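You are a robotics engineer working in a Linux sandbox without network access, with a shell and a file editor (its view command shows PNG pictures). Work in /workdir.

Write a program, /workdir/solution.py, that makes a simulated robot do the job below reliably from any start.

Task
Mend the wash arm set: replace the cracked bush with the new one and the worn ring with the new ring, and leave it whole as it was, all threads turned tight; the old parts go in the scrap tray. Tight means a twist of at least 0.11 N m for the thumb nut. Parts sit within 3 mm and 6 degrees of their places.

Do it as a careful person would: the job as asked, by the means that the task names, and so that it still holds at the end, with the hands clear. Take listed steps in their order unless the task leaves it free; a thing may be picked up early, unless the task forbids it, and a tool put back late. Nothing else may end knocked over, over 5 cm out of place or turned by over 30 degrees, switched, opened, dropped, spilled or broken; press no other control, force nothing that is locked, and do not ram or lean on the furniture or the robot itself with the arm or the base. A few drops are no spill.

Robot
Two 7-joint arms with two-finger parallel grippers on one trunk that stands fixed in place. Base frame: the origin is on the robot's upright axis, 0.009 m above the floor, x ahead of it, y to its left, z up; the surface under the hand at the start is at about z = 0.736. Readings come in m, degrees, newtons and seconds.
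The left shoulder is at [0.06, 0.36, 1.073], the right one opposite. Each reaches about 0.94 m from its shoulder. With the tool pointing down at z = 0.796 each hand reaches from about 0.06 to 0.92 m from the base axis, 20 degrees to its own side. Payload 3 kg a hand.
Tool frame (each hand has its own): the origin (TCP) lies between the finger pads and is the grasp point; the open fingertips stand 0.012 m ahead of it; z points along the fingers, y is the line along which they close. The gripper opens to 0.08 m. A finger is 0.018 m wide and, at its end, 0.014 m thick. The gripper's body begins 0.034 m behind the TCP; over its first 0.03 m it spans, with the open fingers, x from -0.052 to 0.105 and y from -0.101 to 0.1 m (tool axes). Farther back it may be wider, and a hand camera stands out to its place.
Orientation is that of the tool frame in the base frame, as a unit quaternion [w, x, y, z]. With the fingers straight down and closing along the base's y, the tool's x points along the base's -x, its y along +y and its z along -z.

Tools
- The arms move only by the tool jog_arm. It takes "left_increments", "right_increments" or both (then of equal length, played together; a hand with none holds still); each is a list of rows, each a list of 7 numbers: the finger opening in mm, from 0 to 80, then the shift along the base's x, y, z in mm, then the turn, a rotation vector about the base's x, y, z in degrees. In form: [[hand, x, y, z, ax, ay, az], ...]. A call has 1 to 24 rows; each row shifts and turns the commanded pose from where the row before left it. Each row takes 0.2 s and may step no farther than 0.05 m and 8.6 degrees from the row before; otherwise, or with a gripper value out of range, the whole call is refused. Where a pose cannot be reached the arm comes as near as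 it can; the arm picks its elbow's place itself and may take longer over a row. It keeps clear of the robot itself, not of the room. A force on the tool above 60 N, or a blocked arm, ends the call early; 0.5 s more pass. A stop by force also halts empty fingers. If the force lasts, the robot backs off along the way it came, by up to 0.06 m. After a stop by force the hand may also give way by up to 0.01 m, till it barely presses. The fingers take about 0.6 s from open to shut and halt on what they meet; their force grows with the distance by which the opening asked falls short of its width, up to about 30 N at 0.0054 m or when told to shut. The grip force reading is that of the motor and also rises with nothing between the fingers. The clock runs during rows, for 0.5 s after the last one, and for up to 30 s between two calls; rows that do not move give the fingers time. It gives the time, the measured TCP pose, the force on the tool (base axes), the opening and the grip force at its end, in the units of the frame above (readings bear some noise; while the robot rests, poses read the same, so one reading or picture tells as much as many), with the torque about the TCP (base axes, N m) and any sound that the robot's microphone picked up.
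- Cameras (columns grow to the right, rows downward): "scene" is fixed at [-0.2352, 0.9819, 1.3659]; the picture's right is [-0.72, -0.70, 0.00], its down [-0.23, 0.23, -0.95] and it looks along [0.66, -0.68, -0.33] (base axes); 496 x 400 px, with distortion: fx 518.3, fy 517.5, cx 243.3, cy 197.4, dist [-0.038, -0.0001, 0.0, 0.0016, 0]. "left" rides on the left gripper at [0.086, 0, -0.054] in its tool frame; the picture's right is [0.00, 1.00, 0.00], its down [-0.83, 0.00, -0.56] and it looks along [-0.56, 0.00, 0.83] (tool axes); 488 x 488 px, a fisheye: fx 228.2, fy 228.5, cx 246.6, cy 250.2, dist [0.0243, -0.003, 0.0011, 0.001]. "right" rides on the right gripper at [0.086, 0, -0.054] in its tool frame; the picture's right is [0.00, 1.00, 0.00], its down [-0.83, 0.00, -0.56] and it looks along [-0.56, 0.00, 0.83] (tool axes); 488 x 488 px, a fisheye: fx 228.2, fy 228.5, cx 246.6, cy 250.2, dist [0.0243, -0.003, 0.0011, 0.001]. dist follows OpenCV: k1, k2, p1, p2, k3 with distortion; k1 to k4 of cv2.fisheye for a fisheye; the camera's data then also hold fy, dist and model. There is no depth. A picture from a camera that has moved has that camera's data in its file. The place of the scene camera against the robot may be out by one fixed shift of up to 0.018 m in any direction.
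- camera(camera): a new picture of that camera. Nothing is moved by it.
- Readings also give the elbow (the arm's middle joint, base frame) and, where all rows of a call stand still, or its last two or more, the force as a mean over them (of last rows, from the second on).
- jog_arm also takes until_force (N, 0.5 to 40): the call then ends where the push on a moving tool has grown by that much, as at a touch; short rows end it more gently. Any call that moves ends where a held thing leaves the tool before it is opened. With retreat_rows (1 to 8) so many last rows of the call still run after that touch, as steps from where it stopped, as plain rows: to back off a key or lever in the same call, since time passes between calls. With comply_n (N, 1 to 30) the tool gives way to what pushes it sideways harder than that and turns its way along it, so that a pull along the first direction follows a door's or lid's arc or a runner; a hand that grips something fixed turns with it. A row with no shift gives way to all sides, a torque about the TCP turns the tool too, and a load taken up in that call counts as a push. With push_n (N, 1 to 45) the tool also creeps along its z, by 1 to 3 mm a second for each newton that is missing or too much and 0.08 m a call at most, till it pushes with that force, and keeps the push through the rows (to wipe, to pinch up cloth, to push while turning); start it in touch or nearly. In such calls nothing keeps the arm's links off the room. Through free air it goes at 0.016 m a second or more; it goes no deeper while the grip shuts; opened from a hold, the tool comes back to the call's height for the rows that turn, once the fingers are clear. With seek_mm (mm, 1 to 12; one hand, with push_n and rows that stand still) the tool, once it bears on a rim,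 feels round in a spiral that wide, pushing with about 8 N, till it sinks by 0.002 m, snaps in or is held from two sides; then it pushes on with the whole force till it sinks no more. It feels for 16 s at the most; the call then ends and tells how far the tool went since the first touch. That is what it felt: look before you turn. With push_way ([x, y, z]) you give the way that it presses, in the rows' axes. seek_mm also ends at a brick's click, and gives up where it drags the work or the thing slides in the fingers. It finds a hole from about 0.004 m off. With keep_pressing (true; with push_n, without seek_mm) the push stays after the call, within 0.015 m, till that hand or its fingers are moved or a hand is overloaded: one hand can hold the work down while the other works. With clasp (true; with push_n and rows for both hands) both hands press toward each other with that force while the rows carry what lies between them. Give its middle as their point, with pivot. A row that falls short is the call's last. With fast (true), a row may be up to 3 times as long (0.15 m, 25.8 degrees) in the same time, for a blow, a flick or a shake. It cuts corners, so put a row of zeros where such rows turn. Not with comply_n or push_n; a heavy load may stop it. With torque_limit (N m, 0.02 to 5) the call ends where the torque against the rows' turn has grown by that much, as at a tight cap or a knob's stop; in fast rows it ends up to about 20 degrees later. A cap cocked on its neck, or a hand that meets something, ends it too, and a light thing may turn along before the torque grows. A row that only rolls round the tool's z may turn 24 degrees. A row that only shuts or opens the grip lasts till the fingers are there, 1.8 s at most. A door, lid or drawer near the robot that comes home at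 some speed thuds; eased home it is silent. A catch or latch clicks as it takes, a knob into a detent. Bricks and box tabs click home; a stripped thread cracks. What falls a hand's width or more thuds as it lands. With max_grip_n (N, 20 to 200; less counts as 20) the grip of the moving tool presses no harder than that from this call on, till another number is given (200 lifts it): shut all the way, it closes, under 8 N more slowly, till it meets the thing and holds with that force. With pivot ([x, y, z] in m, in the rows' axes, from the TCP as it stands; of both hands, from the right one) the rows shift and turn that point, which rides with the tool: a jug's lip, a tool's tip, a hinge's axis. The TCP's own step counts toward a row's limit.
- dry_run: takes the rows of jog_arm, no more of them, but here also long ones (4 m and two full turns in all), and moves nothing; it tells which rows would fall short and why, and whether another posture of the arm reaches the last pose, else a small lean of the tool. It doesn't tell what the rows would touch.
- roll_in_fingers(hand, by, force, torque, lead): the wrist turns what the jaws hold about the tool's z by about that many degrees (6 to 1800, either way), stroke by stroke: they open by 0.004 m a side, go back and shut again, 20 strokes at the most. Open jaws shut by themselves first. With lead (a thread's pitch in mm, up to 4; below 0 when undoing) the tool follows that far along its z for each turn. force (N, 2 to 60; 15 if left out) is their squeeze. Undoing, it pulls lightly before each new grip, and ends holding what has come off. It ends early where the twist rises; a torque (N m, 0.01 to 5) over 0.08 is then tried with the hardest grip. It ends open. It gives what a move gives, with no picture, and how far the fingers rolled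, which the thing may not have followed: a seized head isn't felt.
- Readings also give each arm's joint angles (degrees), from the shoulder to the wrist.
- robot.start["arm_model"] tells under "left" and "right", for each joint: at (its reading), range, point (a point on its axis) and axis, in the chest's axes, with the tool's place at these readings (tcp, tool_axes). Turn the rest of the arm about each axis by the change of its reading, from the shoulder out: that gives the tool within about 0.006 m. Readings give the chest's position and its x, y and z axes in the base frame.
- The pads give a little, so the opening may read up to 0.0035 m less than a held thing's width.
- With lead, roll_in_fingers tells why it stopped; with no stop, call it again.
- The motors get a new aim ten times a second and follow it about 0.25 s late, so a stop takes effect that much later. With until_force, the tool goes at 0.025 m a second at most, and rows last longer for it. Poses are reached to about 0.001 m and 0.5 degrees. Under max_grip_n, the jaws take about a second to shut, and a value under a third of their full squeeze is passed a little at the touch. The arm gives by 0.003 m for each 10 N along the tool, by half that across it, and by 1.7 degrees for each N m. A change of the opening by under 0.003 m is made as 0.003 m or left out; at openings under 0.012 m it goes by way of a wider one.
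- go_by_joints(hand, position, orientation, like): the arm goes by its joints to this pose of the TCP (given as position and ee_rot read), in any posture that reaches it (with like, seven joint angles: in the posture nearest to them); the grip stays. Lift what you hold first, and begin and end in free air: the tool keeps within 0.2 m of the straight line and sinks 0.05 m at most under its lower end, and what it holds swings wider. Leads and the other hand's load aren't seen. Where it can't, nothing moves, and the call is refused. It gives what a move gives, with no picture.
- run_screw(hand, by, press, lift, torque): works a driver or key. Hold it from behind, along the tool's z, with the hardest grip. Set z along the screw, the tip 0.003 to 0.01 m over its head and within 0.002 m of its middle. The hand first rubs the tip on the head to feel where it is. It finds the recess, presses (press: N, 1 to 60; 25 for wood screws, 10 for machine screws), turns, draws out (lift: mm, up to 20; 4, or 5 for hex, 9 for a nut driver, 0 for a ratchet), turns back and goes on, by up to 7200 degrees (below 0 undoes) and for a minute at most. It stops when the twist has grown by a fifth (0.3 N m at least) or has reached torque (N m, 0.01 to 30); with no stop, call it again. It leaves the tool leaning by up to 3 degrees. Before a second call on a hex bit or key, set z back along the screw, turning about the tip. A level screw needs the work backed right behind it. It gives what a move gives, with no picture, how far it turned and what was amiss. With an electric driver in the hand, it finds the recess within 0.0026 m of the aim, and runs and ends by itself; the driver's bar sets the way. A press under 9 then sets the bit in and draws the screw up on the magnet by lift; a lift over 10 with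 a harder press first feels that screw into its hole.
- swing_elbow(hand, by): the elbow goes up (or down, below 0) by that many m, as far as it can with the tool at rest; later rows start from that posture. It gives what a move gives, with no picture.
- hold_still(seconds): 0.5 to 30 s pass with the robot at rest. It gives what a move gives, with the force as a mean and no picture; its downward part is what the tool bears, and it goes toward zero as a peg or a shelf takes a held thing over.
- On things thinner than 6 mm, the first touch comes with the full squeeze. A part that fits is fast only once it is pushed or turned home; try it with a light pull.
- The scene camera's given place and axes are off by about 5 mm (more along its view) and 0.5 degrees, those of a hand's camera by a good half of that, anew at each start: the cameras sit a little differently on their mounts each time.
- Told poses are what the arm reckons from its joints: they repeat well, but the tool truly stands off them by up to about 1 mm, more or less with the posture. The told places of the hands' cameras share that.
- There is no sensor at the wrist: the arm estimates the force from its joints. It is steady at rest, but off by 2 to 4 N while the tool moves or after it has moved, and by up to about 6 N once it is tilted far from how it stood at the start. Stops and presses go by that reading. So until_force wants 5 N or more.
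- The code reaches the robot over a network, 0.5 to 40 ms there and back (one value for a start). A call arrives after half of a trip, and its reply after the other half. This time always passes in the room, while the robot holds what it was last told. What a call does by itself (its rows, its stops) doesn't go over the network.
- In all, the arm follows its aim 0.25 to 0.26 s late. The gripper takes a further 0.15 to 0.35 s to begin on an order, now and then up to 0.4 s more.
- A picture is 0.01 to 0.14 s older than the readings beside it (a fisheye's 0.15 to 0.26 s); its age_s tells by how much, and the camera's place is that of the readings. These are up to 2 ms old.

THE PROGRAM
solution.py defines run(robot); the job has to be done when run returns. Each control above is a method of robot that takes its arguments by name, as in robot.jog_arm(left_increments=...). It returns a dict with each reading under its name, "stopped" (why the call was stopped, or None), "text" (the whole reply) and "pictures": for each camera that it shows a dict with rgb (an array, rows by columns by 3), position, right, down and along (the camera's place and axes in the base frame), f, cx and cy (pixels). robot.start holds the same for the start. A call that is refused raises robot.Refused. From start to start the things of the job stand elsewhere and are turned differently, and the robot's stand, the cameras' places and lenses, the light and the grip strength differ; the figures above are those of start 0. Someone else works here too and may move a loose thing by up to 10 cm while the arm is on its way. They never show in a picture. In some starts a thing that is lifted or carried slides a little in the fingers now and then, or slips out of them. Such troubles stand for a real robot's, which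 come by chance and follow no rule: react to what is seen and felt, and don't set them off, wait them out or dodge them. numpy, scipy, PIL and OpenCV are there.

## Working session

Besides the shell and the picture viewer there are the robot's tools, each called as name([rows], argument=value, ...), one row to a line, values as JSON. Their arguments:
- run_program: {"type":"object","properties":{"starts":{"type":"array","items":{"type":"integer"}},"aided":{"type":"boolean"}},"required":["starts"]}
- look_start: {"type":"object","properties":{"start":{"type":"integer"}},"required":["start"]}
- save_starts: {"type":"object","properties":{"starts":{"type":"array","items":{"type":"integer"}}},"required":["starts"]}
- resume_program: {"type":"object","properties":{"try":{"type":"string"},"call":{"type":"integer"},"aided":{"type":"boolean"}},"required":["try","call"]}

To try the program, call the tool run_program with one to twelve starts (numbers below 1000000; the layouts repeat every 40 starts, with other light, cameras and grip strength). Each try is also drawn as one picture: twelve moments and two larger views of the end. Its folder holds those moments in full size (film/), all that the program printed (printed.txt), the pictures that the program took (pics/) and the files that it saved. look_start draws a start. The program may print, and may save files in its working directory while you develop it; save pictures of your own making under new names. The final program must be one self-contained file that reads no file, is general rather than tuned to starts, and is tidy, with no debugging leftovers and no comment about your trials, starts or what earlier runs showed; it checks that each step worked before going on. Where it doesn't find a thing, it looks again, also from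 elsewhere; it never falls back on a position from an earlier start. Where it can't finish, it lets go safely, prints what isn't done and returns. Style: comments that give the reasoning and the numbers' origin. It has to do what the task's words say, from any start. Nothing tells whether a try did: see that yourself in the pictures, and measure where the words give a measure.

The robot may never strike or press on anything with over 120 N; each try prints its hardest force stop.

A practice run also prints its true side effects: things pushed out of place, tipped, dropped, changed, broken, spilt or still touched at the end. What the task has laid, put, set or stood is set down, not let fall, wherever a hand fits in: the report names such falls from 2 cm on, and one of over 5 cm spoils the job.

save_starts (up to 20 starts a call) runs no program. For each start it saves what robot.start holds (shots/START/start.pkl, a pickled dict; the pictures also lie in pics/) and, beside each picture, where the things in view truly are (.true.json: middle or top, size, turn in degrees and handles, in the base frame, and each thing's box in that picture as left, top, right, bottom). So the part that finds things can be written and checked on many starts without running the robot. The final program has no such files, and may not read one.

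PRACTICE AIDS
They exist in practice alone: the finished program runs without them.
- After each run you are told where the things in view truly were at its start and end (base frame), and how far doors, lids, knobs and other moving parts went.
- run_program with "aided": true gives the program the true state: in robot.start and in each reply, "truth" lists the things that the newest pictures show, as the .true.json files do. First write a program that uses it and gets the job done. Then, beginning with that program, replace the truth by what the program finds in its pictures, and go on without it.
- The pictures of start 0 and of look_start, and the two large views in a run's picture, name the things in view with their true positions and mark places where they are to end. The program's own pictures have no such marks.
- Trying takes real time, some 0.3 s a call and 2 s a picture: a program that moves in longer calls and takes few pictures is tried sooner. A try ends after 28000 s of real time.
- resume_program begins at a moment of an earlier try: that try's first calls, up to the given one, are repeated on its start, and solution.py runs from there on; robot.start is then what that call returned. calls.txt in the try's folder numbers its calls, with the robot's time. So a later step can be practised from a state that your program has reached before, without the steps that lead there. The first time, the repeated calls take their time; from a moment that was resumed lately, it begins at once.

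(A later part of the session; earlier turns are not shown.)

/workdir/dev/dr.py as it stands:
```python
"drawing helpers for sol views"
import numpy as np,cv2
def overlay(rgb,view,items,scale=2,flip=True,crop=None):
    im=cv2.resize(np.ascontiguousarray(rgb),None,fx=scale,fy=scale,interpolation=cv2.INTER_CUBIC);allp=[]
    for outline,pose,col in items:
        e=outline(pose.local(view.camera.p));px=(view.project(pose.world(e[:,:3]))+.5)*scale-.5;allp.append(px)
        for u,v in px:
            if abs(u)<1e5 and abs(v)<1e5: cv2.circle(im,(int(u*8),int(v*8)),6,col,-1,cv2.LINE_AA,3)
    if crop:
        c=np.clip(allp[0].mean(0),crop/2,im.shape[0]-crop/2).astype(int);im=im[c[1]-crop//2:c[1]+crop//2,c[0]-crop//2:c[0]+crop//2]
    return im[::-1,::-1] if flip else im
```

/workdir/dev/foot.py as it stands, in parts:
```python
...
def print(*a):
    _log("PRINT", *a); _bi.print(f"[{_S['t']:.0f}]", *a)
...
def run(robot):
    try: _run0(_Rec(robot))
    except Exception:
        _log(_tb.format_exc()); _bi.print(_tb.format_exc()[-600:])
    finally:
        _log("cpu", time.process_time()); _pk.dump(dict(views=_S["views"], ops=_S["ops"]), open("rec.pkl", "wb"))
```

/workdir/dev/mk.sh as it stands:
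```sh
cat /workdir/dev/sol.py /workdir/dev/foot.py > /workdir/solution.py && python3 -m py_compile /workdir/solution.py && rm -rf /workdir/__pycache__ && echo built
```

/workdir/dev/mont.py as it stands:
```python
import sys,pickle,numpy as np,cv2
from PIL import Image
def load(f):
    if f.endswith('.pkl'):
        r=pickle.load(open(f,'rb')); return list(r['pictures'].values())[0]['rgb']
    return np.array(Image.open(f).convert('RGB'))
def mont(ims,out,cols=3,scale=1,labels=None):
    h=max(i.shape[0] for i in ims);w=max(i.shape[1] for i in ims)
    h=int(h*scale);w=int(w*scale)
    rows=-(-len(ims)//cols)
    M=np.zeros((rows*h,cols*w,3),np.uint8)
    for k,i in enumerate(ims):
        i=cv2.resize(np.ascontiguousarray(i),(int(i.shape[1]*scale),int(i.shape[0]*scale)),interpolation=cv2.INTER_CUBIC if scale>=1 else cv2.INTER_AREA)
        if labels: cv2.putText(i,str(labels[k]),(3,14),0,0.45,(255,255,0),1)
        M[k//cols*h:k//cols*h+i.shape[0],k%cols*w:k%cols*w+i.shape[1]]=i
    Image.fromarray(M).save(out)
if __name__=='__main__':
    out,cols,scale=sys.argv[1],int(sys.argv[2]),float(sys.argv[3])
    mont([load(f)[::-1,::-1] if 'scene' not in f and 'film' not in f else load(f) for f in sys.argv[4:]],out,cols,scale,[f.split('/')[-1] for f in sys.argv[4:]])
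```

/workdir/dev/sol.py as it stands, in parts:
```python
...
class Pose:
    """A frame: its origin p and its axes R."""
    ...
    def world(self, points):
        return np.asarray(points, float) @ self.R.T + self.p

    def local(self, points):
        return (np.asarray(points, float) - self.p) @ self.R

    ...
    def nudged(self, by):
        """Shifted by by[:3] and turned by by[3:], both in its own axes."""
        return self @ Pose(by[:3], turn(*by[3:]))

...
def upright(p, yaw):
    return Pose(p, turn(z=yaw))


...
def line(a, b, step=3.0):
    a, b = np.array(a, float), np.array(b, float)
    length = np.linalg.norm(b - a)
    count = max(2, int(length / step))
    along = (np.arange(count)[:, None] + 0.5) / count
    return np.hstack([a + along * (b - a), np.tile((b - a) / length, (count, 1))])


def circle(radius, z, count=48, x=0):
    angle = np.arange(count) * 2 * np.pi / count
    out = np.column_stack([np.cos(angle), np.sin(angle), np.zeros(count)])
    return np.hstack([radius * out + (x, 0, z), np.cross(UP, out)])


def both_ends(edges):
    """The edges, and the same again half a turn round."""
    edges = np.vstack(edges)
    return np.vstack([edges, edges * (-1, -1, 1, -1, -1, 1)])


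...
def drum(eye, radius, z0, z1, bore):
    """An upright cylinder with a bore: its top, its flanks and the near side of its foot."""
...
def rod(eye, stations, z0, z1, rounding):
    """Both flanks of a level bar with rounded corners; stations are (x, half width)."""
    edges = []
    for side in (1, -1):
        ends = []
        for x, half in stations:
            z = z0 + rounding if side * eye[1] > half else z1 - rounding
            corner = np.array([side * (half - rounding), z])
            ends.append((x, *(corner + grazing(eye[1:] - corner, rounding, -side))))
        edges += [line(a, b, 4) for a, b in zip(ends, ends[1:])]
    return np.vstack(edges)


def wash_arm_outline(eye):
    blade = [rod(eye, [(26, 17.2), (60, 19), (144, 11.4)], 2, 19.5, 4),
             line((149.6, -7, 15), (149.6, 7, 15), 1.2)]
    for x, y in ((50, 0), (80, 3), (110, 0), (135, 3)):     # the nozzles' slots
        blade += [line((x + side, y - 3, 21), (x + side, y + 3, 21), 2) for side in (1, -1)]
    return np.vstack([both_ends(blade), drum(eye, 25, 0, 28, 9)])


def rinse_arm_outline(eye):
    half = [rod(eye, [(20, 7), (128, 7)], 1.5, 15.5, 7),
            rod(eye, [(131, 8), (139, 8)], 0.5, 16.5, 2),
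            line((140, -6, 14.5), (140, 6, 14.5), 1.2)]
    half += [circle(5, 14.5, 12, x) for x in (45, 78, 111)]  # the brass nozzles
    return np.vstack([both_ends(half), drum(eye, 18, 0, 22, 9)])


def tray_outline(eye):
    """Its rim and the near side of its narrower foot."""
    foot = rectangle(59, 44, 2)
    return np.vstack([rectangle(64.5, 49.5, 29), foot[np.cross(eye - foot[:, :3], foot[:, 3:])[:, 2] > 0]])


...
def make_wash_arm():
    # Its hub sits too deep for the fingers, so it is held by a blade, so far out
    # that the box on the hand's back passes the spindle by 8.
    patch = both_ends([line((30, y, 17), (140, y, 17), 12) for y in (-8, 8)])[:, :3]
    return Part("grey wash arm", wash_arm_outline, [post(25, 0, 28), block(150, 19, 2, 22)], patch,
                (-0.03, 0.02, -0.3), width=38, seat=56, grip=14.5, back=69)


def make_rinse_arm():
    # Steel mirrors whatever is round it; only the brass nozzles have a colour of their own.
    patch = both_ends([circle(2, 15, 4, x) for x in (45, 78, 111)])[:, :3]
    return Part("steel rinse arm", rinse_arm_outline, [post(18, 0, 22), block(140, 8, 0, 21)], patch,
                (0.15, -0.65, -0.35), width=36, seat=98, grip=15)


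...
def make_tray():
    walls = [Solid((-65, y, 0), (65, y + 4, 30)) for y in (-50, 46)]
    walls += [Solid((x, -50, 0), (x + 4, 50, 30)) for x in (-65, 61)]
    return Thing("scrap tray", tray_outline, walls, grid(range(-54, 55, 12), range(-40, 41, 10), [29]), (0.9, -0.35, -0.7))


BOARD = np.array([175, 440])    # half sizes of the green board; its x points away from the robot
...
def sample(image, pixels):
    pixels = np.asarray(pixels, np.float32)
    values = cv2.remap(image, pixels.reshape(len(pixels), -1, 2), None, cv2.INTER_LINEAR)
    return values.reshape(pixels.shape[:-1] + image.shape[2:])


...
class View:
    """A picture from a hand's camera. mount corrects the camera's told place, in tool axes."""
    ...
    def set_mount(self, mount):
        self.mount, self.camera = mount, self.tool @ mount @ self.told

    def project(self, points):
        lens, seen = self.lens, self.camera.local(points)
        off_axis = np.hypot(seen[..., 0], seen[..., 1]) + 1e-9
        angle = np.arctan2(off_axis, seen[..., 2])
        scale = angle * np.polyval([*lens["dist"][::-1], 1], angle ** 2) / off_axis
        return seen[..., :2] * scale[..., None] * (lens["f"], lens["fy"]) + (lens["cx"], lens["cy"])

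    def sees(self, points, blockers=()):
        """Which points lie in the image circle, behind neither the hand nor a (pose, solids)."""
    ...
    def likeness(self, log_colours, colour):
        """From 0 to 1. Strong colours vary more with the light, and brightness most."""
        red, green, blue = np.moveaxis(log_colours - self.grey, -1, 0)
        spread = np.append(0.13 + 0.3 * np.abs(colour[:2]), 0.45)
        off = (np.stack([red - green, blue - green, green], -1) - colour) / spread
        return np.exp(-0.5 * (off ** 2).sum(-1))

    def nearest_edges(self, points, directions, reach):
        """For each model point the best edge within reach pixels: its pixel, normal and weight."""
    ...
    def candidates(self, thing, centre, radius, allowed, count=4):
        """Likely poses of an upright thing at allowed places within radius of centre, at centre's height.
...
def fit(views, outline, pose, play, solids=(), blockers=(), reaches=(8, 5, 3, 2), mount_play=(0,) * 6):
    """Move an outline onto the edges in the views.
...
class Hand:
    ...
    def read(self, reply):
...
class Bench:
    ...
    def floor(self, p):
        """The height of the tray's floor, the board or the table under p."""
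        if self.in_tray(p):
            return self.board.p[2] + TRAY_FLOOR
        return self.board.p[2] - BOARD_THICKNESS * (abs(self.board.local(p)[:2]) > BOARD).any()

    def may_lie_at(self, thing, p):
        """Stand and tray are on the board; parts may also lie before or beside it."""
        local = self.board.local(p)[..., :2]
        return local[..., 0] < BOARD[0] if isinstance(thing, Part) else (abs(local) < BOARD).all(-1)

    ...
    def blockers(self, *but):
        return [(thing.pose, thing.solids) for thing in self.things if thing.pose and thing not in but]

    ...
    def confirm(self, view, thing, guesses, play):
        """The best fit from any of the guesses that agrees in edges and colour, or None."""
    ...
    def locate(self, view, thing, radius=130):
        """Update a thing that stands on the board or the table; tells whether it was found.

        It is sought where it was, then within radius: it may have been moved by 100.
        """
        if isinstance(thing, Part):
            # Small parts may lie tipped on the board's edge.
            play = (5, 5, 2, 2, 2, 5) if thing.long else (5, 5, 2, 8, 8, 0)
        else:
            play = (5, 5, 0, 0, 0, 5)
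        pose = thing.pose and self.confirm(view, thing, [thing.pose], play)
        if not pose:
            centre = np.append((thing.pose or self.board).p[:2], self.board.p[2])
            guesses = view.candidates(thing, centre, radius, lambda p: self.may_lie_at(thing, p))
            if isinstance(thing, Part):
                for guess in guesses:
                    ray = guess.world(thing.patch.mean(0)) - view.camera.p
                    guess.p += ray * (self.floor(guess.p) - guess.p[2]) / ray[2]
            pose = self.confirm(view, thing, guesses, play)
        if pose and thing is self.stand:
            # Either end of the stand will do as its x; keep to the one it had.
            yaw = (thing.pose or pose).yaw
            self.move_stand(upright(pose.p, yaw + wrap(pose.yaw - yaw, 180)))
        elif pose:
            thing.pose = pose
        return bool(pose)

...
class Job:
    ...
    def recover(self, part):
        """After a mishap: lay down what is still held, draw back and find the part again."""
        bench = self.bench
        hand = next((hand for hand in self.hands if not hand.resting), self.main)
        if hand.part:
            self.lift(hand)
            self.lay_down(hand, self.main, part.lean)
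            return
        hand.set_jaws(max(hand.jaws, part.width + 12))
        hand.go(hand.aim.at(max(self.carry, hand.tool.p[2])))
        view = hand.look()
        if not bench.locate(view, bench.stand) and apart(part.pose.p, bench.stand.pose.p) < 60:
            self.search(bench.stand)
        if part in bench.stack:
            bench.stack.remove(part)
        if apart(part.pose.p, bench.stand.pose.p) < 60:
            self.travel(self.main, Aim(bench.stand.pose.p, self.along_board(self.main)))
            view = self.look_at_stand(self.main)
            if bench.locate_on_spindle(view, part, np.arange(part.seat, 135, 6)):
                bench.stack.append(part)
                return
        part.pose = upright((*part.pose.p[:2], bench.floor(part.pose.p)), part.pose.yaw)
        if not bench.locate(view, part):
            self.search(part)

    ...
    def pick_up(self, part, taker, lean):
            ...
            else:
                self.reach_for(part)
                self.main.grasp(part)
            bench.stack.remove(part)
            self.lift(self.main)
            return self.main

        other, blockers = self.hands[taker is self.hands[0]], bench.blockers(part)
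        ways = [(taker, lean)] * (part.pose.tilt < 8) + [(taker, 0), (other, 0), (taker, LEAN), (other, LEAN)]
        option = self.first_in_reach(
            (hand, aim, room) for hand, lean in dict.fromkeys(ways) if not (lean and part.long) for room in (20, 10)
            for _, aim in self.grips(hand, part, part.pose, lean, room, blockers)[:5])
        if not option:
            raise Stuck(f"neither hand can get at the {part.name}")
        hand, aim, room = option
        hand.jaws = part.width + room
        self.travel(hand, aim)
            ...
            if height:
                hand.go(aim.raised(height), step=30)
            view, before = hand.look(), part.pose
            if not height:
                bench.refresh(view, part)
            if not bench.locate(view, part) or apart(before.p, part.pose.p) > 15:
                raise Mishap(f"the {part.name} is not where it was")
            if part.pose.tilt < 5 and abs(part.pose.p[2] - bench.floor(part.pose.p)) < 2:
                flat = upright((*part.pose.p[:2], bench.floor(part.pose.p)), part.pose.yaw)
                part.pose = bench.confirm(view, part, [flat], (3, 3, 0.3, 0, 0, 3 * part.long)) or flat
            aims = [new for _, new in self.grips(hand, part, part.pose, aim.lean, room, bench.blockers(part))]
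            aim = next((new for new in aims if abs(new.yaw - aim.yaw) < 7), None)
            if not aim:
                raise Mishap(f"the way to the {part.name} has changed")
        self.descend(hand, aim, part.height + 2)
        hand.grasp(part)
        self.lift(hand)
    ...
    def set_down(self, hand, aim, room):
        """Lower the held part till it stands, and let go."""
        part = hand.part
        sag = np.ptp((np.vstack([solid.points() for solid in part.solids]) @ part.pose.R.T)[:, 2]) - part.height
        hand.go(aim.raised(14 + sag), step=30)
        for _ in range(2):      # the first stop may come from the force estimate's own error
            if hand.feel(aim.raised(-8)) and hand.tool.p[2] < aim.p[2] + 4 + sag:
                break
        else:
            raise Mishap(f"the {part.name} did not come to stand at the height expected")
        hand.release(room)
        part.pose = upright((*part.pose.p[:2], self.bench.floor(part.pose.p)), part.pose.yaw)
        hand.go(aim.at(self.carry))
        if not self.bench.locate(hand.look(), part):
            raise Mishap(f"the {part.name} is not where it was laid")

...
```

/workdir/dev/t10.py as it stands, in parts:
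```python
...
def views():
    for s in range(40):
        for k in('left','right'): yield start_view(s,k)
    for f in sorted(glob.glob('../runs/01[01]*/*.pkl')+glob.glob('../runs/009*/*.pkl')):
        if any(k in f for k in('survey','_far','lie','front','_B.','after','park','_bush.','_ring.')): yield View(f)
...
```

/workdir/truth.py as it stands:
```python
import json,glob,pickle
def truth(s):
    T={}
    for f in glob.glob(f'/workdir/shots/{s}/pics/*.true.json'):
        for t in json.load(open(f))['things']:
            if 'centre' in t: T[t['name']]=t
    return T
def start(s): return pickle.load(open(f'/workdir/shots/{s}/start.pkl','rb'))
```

```bash
cd /workdir/dev; cat > rec.py <<'E'
"load recorded runs"
import pickle,glob,cv2,numpy as np
import sol
from sol import *
from dr import overlay
from mont import mont
np.set_printoptions(suppress=True,precision=2,linewidth=220)
TN={"stand":"service stand"}
def P(x): return None if x is None else Pose(*x)
class Run:
    def __init__(s,d):
        s.d=d if '/' in d else '/workdir/runs/'+d; s.name=s.d.split('/')[-1]; r=pickle.load(open(s.d+'/rec.pkl','rb')); s.views,s.ops=r['views'],r['ops']; s.c=(None,None)
    def view(s,i):
        if s.c[0]!=i:
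            v=s.views[i]; pic=dict(v['pic'],rgb=cv2.imdecode(v['png'],1)); s.c=(i,View(pic,P(v['tool']),v['opening'],P(v['mount'])))
            last=[w for w in s.views if w['side']==v['side']][-1]; s.c[1].set_mount(P(last['mount']))
        return s.c[1]
    def bench(s,snap):
        b=Bench(P(snap['board'])); N={t.name:t for t in b.things}
        for n,p in snap['poses'].items(): N[n].pose=P(p)
        b.stack=[N[n] for n in snap['stack']]; b.N=N; return b
    def truth(s,i,thing,old=False):
        v=s.views[i]; t=v['truth'].get(TN.get(thing.name,thing.name))
        if not t or (t['n']!=v['n'] and not old): return None
        h=max(x.high[2] for x in thing.solids); p=upright(1000*np.array(t['centre'])-[0,0,h/2],t['yaw']); p.true_tilt=t['tilt']; return p
def runs(*pats):
    for pat in pats:
        for d in sorted(glob.glob('/workdir/runs/'+pat+'/rec.pkl')): yield Run(d[:-8])
E
cat > o4.py <<'E'
# overlays of a thing's results: o4.py pattern name [max] [caller]
import sys
from rec import *
ims=[];lab=[]
for r in runs(sys.argv[1]):
    for o in r.ops:
        if sys.argv[2] in o['thing'] and (len(sys.argv)<5 or sys.argv[4] in o['caller']):
            b=r.bench(o['snap']);th=b.N[o['thing']];v=r.view(o['view']);pose=P(o['result']) or r.truth(o['view'],th)
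            if pose is None: continue
            ims.append(overlay(v.lens['rgb'],v,[(th.outline,pose,(255,255,0) if o['result'] else (255,0,255))],2,crop=640));lab.append(f"{r.name} v{o['view']} {o['caller']}")
n=int(sys.argv[3]);ix=np.linspace(0,len(ims)-1,min(n,len(ims))).astype(int)
mont([ims[i] for i in ix],'/tmp/a.png',3,1,[lab[i] for i in ix])
E
python3 o4.py '012_start[14]' rinse 6
```

```text
(no output)
```

View /tmp/a.png

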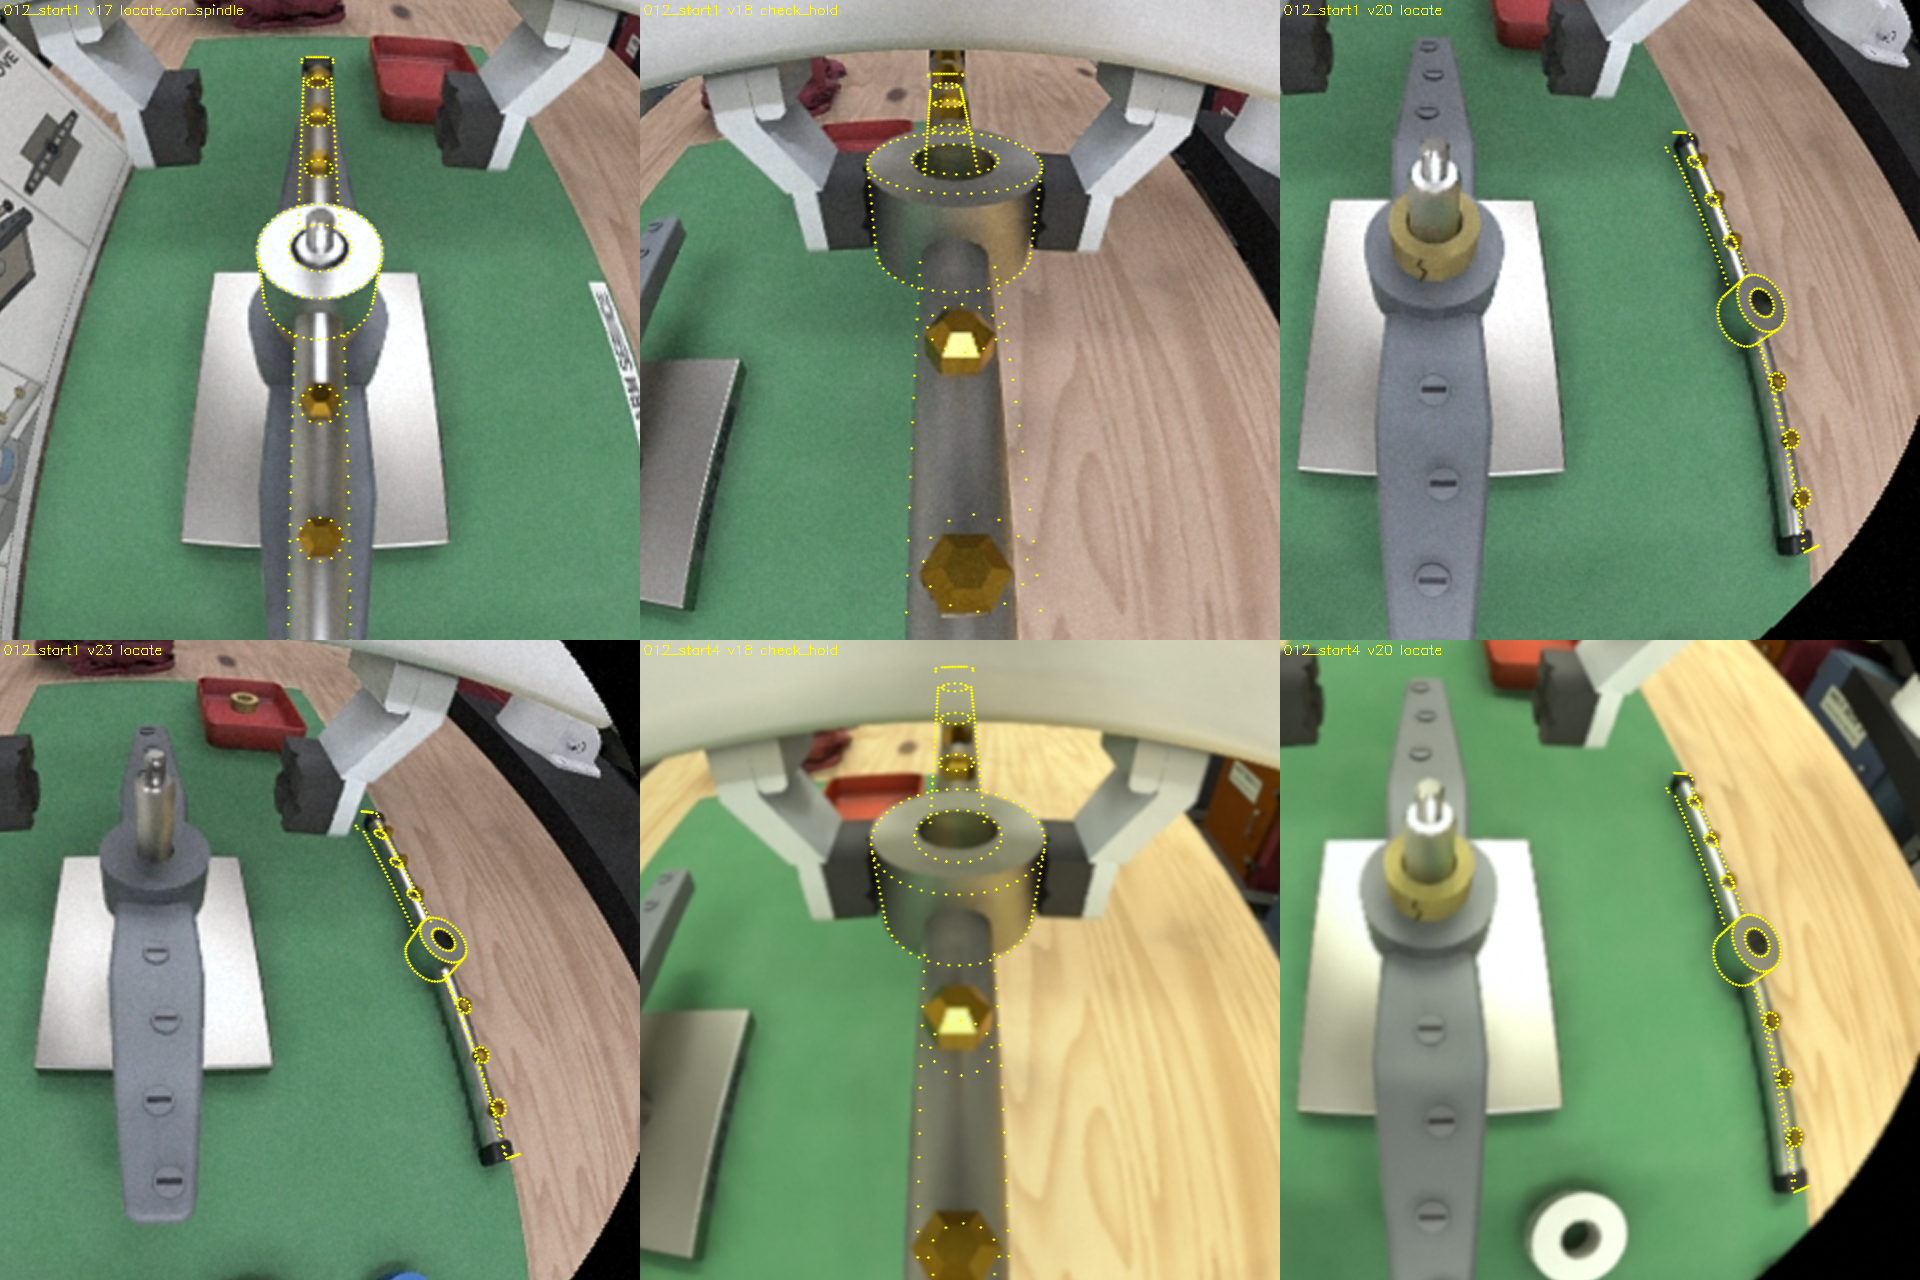

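```bash
cd /workdir/dev; python3 - <<'E'
s=open('sol.py').read()
s=s.replace('''    """Both flanks of a level bar with rounded corners; stations are (x, half width)."""''','''    """The flanks of a level bar with rounded corners on either side of a hub; stations are (x, half width)."""''')
s=s.replace('''        edges += [line(a, b, 4) for a, b in zip(ends, ends[1:])]
    return np.vstack(edges)
''','''        edges += [line(a, b, 4) for a, b in zip(ends, ends[1:])]
    return np.vstack(edges + [edge * (-1, 1, 1, -1, 1, 1) for edge in edges])
''')
a=s.index('def wash_arm_outline');b=s.index('def tray_outline')
s=s[:a]+'''def wash_arm_outline(eye):
    marks = [line((149.6, -7, 15), (149.6, 7, 15), 1.2)]
    for x, y in ((50, 0), (80, 3), (110, 0), (135, 3)):     # the nozzles' slots
        marks += [line((x + side, y - 3, 21), (x + side, y + 3, 21), 2) for side in (1, -1)]
    blades = rod(eye, [(26, 17.2), (60, 19), (144, 11.4)], 2, 19.5, 4)
    return np.vstack([both_ends(marks), blades, drum(eye, 25, 0, 28, 9)])


def rinse_arm_outline(eye):
    marks = [line((140, -6, 14.5), (140, 6, 14.5), 1.2)]
    marks += [circle(5, 14.5, 12, x) for x in (45, 78, 111)]  # the brass nozzles
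    tubes, caps = rod(eye, [(20, 7), (128, 7)], 1.5, 15.5, 7), rod(eye, [(131, 8), (139, 8)], 0.5, 16.5, 2)
    return np.vstack([both_ends(marks), tubes, caps, drum(eye, 18, 0, 22, 9)])


'''+s[b:]
s=s.replace("[(taker, lean)] * (part.pose.tilt < 8) + [(taker, 0),","[(taker, lean if part.pose.tilt < 8 else 0), (taker, 0),")
open('sol.py','w').write(s)
E
cat > dims.py <<'E'
"global dimension fit: joint Gauss-Newton over dims and poses"
import sys
from rec import *
def seg(a,b,n):
    a,b=np.array(a,float),np.array(b,float);t=(np.arange(n)[:,None]+.5)/n;return np.hstack([a+t*(b-a),np.tile((b-a)/np.linalg.norm(b-a),(n,1))])
def rinse(q):
    def f(eye):
        m=[seg((q['ex'],-5,q['ez']),(q['ex'],5,q['ez']),10)]+[circle(q['nr'],q['nz'],12,q[k]) for k in('x1','x2','x3')]
        r=q['tr'];return np.vstack([both_ends(m),rod(eye,[(20,r),(128,r)],q['tz']-r,q['tz']+r,r),rod(eye,[(131,q['cr']),(139.5,q['cr'])],q['tz']-q['cr'],q['tz']+q['cr'],q['cr']),drum(eye,18,0,22,9)])
    return f
def wash(q):
    def f(eye):
        m=[seg((q['ex'],-7,q['ez']),(q['ex'],7,q['ez']),11)]
        for x,y in((q['x1'],0),(q['x2'],3),(q['x3'],0),(q['x4'],3)): m+=[seg((x+s*q['sw'],y-3,q['sz']),(x+s*q['sw'],y+3,q['sz']),3) for s in(1,-1)]
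        return np.vstack([both_ends(m),rod(eye,[(26,q['w0']),(60,q['w1']),(145,q['w2'])],q['z0'],q['z1'],q['r']),drum(eye,25,0,28,9)])
    return f
def tray(q):
    def rect(x,y,z): return both_ends([seg((x,8-y,z),(x,y-8,z),20),seg((x-8,y,z),(8-x,y,z),28)])
    def f(eye):
        f0=rect(59,44,2);return np.vstack([rect(q['x'],q['y'],q['z']),rect(q['fx'],q['fy'],q['fz'])[np.cross(eye-f0[:,:3],f0[:,3:])[:,2]>0]])
    return f
M={'steel rinse arm':(rinse,dict(ex=140,ez=15,nr=5,nz=16.5,x1=45,x2=78,x3=111,tr=6.5,tz=10.5,cr=7.5)),
   'grey wash arm':(wash,dict(ex=149.6,ez=15,x1=50,x2=80,x3=110,x4=135,sw=1,sz=21,w0=17.2,w1=19,w2=11.4,z0=2,z1=19.5,r=4)),
   'scrap tray':(tray,dict(x=64.5,y=49.5,z=29,fx=59,fy=44,fz=2))}
name=[n for n in M if sys.argv[1] in n][0];mk,q=M[name];cases=[]
for r in runs(*sys.argv[2:]):
    for i,v in enumerate(r.views):
        if not v['snap'] or i<5: continue
        b=r.bench(v['snap']);th=b.N[name];tp=r.truth(i,th)
        if tp is None or tp.true_tilt>1 or (th in b.stack and b.stack[-1] is not th) or b.nut in b.stack: continue
        vw=r.view(i)
        if np.linalg.norm(vw.camera.p-tp.p)<380 and vw.sees(tp.world(th.patch),b.blockers(th)).mean()>.3: cases.append((vw,tp,th,b.blockers(th)))
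cases=cases[::max(1,len(cases)//45)];print(len(cases),'cases');K=list(q);q0=dict(q)
for it,reach in enumerate((6,5,4,3,3,2,2)):
    H=np.eye(len(K))/4;g=np.array([(q[k]-q0[k])/4 for k in K]);ms=[]
    for vw,tp,th,bl in cases:
        f=fit([vw],mk(q),tp,(.15,.15,.1,.05,.1,.2),th.solids,bl,reaches=(reach,reach));p=f.pose;eye=p.local(vw.camera.p);e=mk(q)(eye);ms.append(f.match)
        s=vw.sees(p.world(e[:,:3]),[*bl,(p,th.solids)])
        if s.sum()<12: continue
        px,n,w=vw.nearest_edges(p.world(e[s,:3]),e[s,3:]@p.R.T,reach)
        def res(e,p=p): return ((vw.project(p.world(e[s,:3]))-px)*n).sum(1)
        r0=res(e);w=w/(1+(r0/max(.6,reach/3))**2)**2
        try: J=np.column_stack([(res(mk({**q,k:q[k]+.01})(eye))-r0)/.01 for k in K])
        except IndexError: continue
        A=np.column_stack([(res(e,p.nudged(.01*np.eye(6)[k]))-r0)/.01 for k in range(6)]);S=np.linalg.inv(A.T*w@A+np.diag(np.array([.15,.15,.1,.05,.1,.2])**-2.));C=J.T*w@A
        H+=J.T*w@J-C@S@C.T;g+=J.T*w@r0
    for k,d in zip(K,-np.linalg.solve(H,g)): q[k]+=d
    print(f'{np.mean(ms):.3f}',{k:round(float(v),1) for k,v in q.items()})
ims=[]
for vw,tp,th,bl in [cases[i] for i in np.linspace(0,len(cases)-1,6).astype(int)]:
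    ims.append(overlay(vw.lens['rgb'],vw,[(mk(q),fit([vw],mk(q),tp,(.15,.15,.1,.05,.1,.2),th.solids,bl).pose,(255,255,0))],2,crop=600))
mont(ims,'/tmp/a.png',3)
E
cat > cols.py <<'E'
"colour statistics at true poses"
import sys,collections
from rec import *
C=collections.defaultdict(list)
for r in runs(*sys.argv[1:]):
    for i,v in enumerate(r.views):
        if not v['snap']: continue
        b=r.bench(v['snap']);vw=r.view(i)
        for th in b.things:
            tp=r.truth(i,th)
            if tp is None or tp.true_tilt>3 or (th in b.stack and b.stack[-1] is not th): continue
            pt=tp.world(th.patch);s=vw.sees(pt,b.blockers(th))
            if s.mean()>.5:
                lc=sample(vw.log,vw.project(pt[s]));c=lc-vw.grey;c=np.column_stack([c[:,0]-c[:,1],c[:,2]-c[:,1],c[:,1]]);C[th.name].append([*np.median(c,0),vw.likeness(lc,th.colour).mean()])
for n,c in C.items(): print(f'{n:16s}',len(c),*[np.percentile(c,[2,50,98],axis=0)[:,k] for k in range(4)])
E
python3 dims.py wash '012*' | tail -1; python3 dims.py tray '012*' | tail -1; python3 dims.py rinse '012*'; python3 cols.py '012*'
```

```text
0.701 {'ex': 149.4, 'ez': 16.5, 'x1': 50.7, 'x2': 80.8, 'x3': 110.7, 'x4': 136.7, 'sw': 0.2, 'sz': 22.2, 'w0': 16.4, 'w1': 18.1, 'w2': 10.3, 'z0': 0.4, 'z1': 19.2, 'r': 2.1}
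0.891 {'x': 62.5, 'y': 50.1, 'z': 29.1, 'fx': 59.0, 'fy': 44.0, 'fz': 2.0}
26 cases
0.418 {'ex': 139.5, 'ez': 15.1, 'nr': 4.9, 'nz': 16.6, 'x1': 44.9, 'x2': 77.8, 'x3': 110.8, 'tr': 6.5, 'tz': 10.7, 'cr': 7.8}
0.446 {'ex': 139.4, 'ez': 15.1, 'nr': 4.9, 'nz': 16.7, 'x1': 44.9, 'x2': 77.7, 'x3': 110.7, 'tr': 6.5, 'tz': 10.6, 'cr': 7.9}
0.471 {'ex': 139.4, 'ez': 15.1, 'nr': 4.9, 'nz': 16.6, 'x1': 44.8, 'x2': 77.7, 'x3': 110.8, 'tr': 6.5, 'tz': 10.5, 'cr': 8.0}
0.488 {'ex': 139.4, 'ez': 15.2, 'nr': 4.9, 'nz': 16.5, 'x1': 44.8, 'x2': 77.7, 'x3': 110.8, 'tr': 6.5, 'tz': 10.1, 'cr': 8.0}
0.490 {'ex': 139.4, 'ez': 15.2, 'nr': 4.9, 'nz': 16.5, 'x1': 44.8, 'x2': 77.6, 'x3': 110.8, 'tr': 6.5, 'tz': 9.9, 'cr': 8.1}
0.505 {'ex': 139.4, 'ez': 15.2, 'nr': 4.9, 'nz': 16.4, 'x1': 44.8, 'x2': 77.6, 'x3': 110.8, 'tr': 6.5, 'tz': 9.9, 'cr': 8.2}
0.505 {'ex': 139.4, 'ez': 15.3, 'nr': 4.9, 'nz': 16.4, 'x1': 44.8, 'x2': 77.6, 'x3': 110.8, 'tr': 6.5, 'tz': 9.9, 'cr': 8.2}
scrap tray       22 [0.63 0.76 0.82] [-0.29  0.01  0.03] [-0.83 -0.73 -0.43] [0.17 0.24 0.69]
thumb nut        50 [-0.04  0.02  0.06] [-0.06 -0.    0.04] [-1.38 -1.27 -0.12] [0.34 0.54 0.92]
new bush         24 [-0.03  0.01  0.04] [-0.03 -0.    0.09] [0.38 0.5  0.67] [0.76 0.93 0.97]
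stand            29 [-0.02  0.03  0.04] [-0.08 -0.03  0.02] [-0.11  0.1   0.66] [0.49 0.78 0.92]
new ring         29 [-0.41 -0.33 -0.15] [0.28 0.37 0.48] [-0.43 -0.15  0.07] [0.26 0.71 0.96]
steel rinse arm  16 [0.1  0.18 0.27] [-1.12 -0.8  -0.6 ] [-0.63 -0.36 -0.04] [0.24 0.49 0.67]
worn ring        17 [0.03 0.09 0.18] [-0.46 -0.41 -0.33] [-0.49  0.08  0.35] [0.39 0.87 0.96]
grey wash arm    7 [-0.06 -0.02 -0.02] [0.01 0.05 0.06] [-0.07 -0.05  0.04] [0.77 0.81 0.82]
cracked bush     5 [0.28 0.29 0.32] [-0.44 -0.43 -0.39] [-0.33 -0.24 -0.2 ] [0.78 0.85 0.91]
```

View /tmp/a.png

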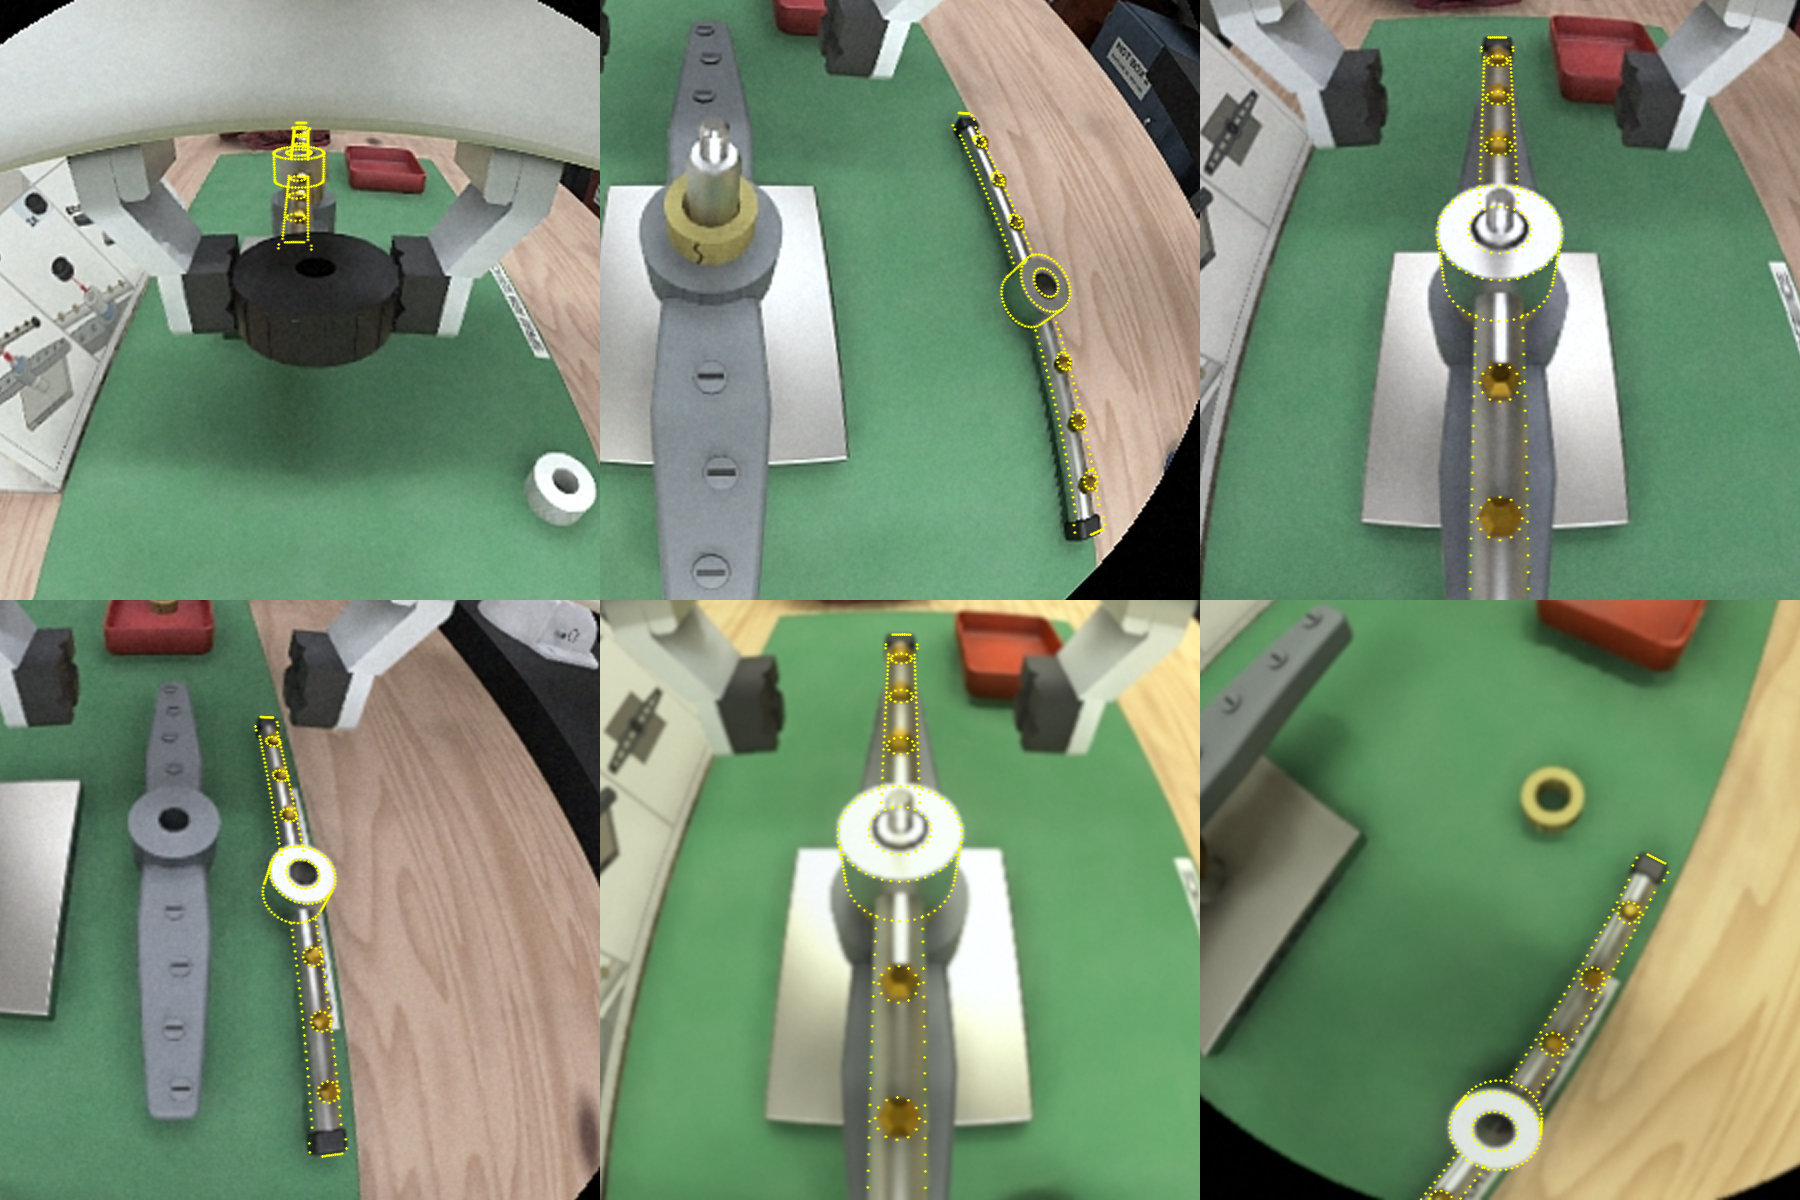

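```bash
cd /workdir/dev; python3 - <<'E'
s=open('sol.py').read()
def rep(a,b):
    global s
    assert s.count(a)==1,(s.count(a),a); s=s.replace(a,b)
rep('''    marks = [line((140, -6, 14.5), (140, 6, 14.5), 1.2)]
    marks += [circle(5, 14.5, 12, x) for x in (45, 78, 111)]  # the brass nozzles
    tubes, caps = rod(eye, [(20, 7), (128, 7)], 1.5, 15.5, 7), rod(eye, [(131, 8), (139, 8)], 0.5, 16.5, 2)''',
'''    marks = [line((139.5, -5, 16), (139.5, 5, 16), 1)]
    marks += [circle(4.9, 16.5, 12, x) for x in (45, 78, 111)]  # the brass nozzles
    tubes, caps = rod(eye, [(20, 6.5), (128, 6.5)], 3.5, 16.5, 6.5), rod(eye, [(131, 7.5), (139, 7.5)], 2.5, 17.5, 3)''')
rep("circle(2, 15, 4, x)","circle(2, 18, 4, x)")
rep("(0.15, -0.65, -0.35)","(0.18, -0.8, -0.35)")
rep("(0.9, -0.35, -0.7)","(0.85, -0.2, -0.7)")
rep("(-0.03, 0.02, -0.3), width=38","(-0.03, 0.03, -0.15), width=38")
rep("spread = np.append(0.13 + 0.3 * np.abs(colour[:2]), 0.45)","spread = [0.13 + 0.25 * np.hypot(*colour[:2])] * 2 + [0.45]")
a=s.index('''        if isinstance(thing, Part):
            # Small parts may lie tipped''');b=s.index('''        if pose and thing is self.stand:''')
s=s[:a]+'''        def settled(guesses):
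            pose = self.confirm(view, thing, guesses, (5, 5, isinstance(thing, Part), 0, 0, 5 * thing.long))
            near = (pose or guesses[0]).p
            if not thing.long and abs((abs(self.board.local(near)[:2]) - BOARD).max()) < thing.width / 2 + 8:
                return self.confirm(view, thing, guesses, (5, 5, 2, 8, 8, 0))       # it may be tipped on the board's edge
            return pose

        pose = thing.pose and settled([self.grounded(thing, thing.pose)])
        if not pose:
            centre = np.append((thing.pose or self.board).p[:2], self.board.p[2])
            guesses = view.candidates(thing, centre, radius, lambda p: self.may_lie_at(thing, p))
            for guess in guesses:
                ray = guess.world(thing.patch.mean(0)) - view.camera.p
                guess.p += ray * (self.grounded(thing, guess).p[2] - guess.p[2]) / ray[2]
            pose = settled(guesses)
'''+s[b:]
rep('''    def may_lie_at(self''','''    def grounded(self, thing, pose):
        return upright((*pose.p[:2], self.floor(pose.p) if isinstance(thing, Part) else self.board.p[2]), pose.yaw)

    def may_lie_at(self''')
rep('''        part.pose = upright((*part.pose.p[:2], bench.floor(part.pose.p)), part.pose.yaw)
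        if not bench.locate(view, part):''','''        part.pose = bench.grounded(part, part.pose)
        if not bench.locate(view, part):''')
rep('''                flat = upright((*part.pose.p[:2], bench.floor(part.pose.p)), part.pose.yaw)''','''                flat = bench.grounded(part, part.pose)''')
rep('''        part.pose = upright((*part.pose.p[:2], self.bench.floor(part.pose.p)), part.pose.yaw)''','''        part.pose = self.bench.grounded(part, part.pose)''')
open('sol.py','w').write(s)
E
python3 o1.py | awk '{print $1, $(NF-19),$(NF-17),$(NF-16), $(NF-14),$(NF-13),$(NF-12),$(NF-11),$(NF-7),$(NF-6),$(NF-2),$(NF-1)}' | paste - - ; sed -i 's/_bi.print(_tb.format_exc()\[-600:\])/_bi.print(_tb.format_exc()[-250:])/' foot.py; sh mk.sh
```

```text
0 stand 2.3 0.78 tray v0 6.7 0.67 1.4 0.87 2.2 0.95	1 stand 2.7 0.66 tray v0 2.5 0.71 2.7 0.82 2.4 0.78
2 stand 3.0 0.67 tray v0 1.8 0.72 1.8 0.81 3.5 0.93	3 stand 3.4 0.65 tray v0 3.5 0.81 2.2 0.77 2.2 0.93
4 stand 2.9 0.69 tray v0 3.4 0.67 1.9 0.76 1.2 0.80	5 stand 0.3 0.75 tray v0 0.9 0.64 0.5 0.82 0.3 0.71
6 stand 2.0 0.59 tray v0 3.6 0.83 8.0 0.78 1.9 0.72	7 stand 2.9 0.69 tray v0 1.4 0.76 4.3 0.84 4.4 0.81
8 -0.7 -0.2 0.71/0.45 stand v0 5.8 0.72 4.4 0.81 2.6 0.69	9 stand 2.5 0.68 tray v0 3.6 0.85 3.4 0.79 3.4 0.79
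10 stand 0.8 0.61 tray v0 2.1 0.79 0.8 0.79 0.4 0.85	11 stand 2.4 0.72 tray v0 3.6 0.79 3.2 0.75 1.4 0.69
12 stand 1.2 0.68 tray v0 3.4 0.70 1.5 0.83 2.8 0.92	13 stand 2.0 0.61 tray v0 4.0 0.80 2.0 0.79 1.3 0.85
14 stand 5.4 0.67 tray v0 25.1 0.51 3.8 0.80 4.3 0.86	15 stand 3.6 0.58 tray v0 2.6 0.73 5.3 0.68 5.8 0.73
16 stand 2.4 0.63 tray v0 3.7 0.82 1.5 0.84 2.6 0.86	17 stand 4.5 0.70 tray v0 4.1 0.69 4.1 0.74 2.8 0.72
18 stand 0.1 0.71 tray v0 1.3 0.81 1.1 0.82 1.1 0.73	19 stand 4.0 0.61 tray v0 4.8 0.80 6.5 0.77 4.1 0.87
20 stand 3.2 0.63 tray v0 4.1 0.78 1.7 0.78 1.0 0.86	21 stand 2.9 0.63 tray v0 5.0 0.86 2.9 0.75 2.1 0.88
22 stand 0.6 0.77 tray v0 0.9 0.72 0.6 0.86 0.8 0.77	23 stand 3.2 0.63 tray v0 1.7 0.82 1.9 0.89 2.1 0.79
24 stand 1.2 0.71 tray v0 1.5 0.71 0.8 0.82 2.4 0.70	25 stand 2.8 0.65 tray v0 4.8 0.69 2.5 0.74 8.7 0.53
26 stand 3.2 0.65 tray v0 5.4 0.85 1.3 0.78 1.1 0.89	27 stand 0.6 0.68 tray v0 0.9 0.71 7.2 0.89 1.1 0.82
28 stand 6.7 0.82 tray v0 3.7 0.62 3.6 0.79 4.6 0.86	29 stand 2.3 0.67 tray v0 33.2 0.52 2.2 0.83 1.2 0.89
30 stand 3.6 0.68 tray v0 43.6 0.55 2.2 0.74 2.9 0.72	31 stand 4.0 0.66 tray v0 1.7 0.72 4.9 0.55 2.3 0.85
32 stand 1.2 0.62 tray v0 1.2 0.79 1.6 0.70 6.0 0.54	33 stand 4.7 0.79 tray v0 6.9 0.73 3.3 0.90 3.4 0.87
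34 stand 1.1 0.66 tray v0 4.0 0.83 2.8 0.75 0.6 0.61	35 stand 4.5 0.70 tray v0 3.9 0.68 2.9 0.84 2.5 0.88
36 stand 3.5 0.59 tray v0 5.8 0.75 4.5 0.73 5.1 0.67	37 stand 4.9 0.65 tray v0 5.8 0.78 2.7 0.74 1.5 0.81
38 stand 2.5 0.65 tray v0 3.4 0.75 0.6 0.84 2.1 0.80	39 stand 1.6 0.71 tray v0 4.0 0.85 1.0 0.78 1.4 0.82
built
```

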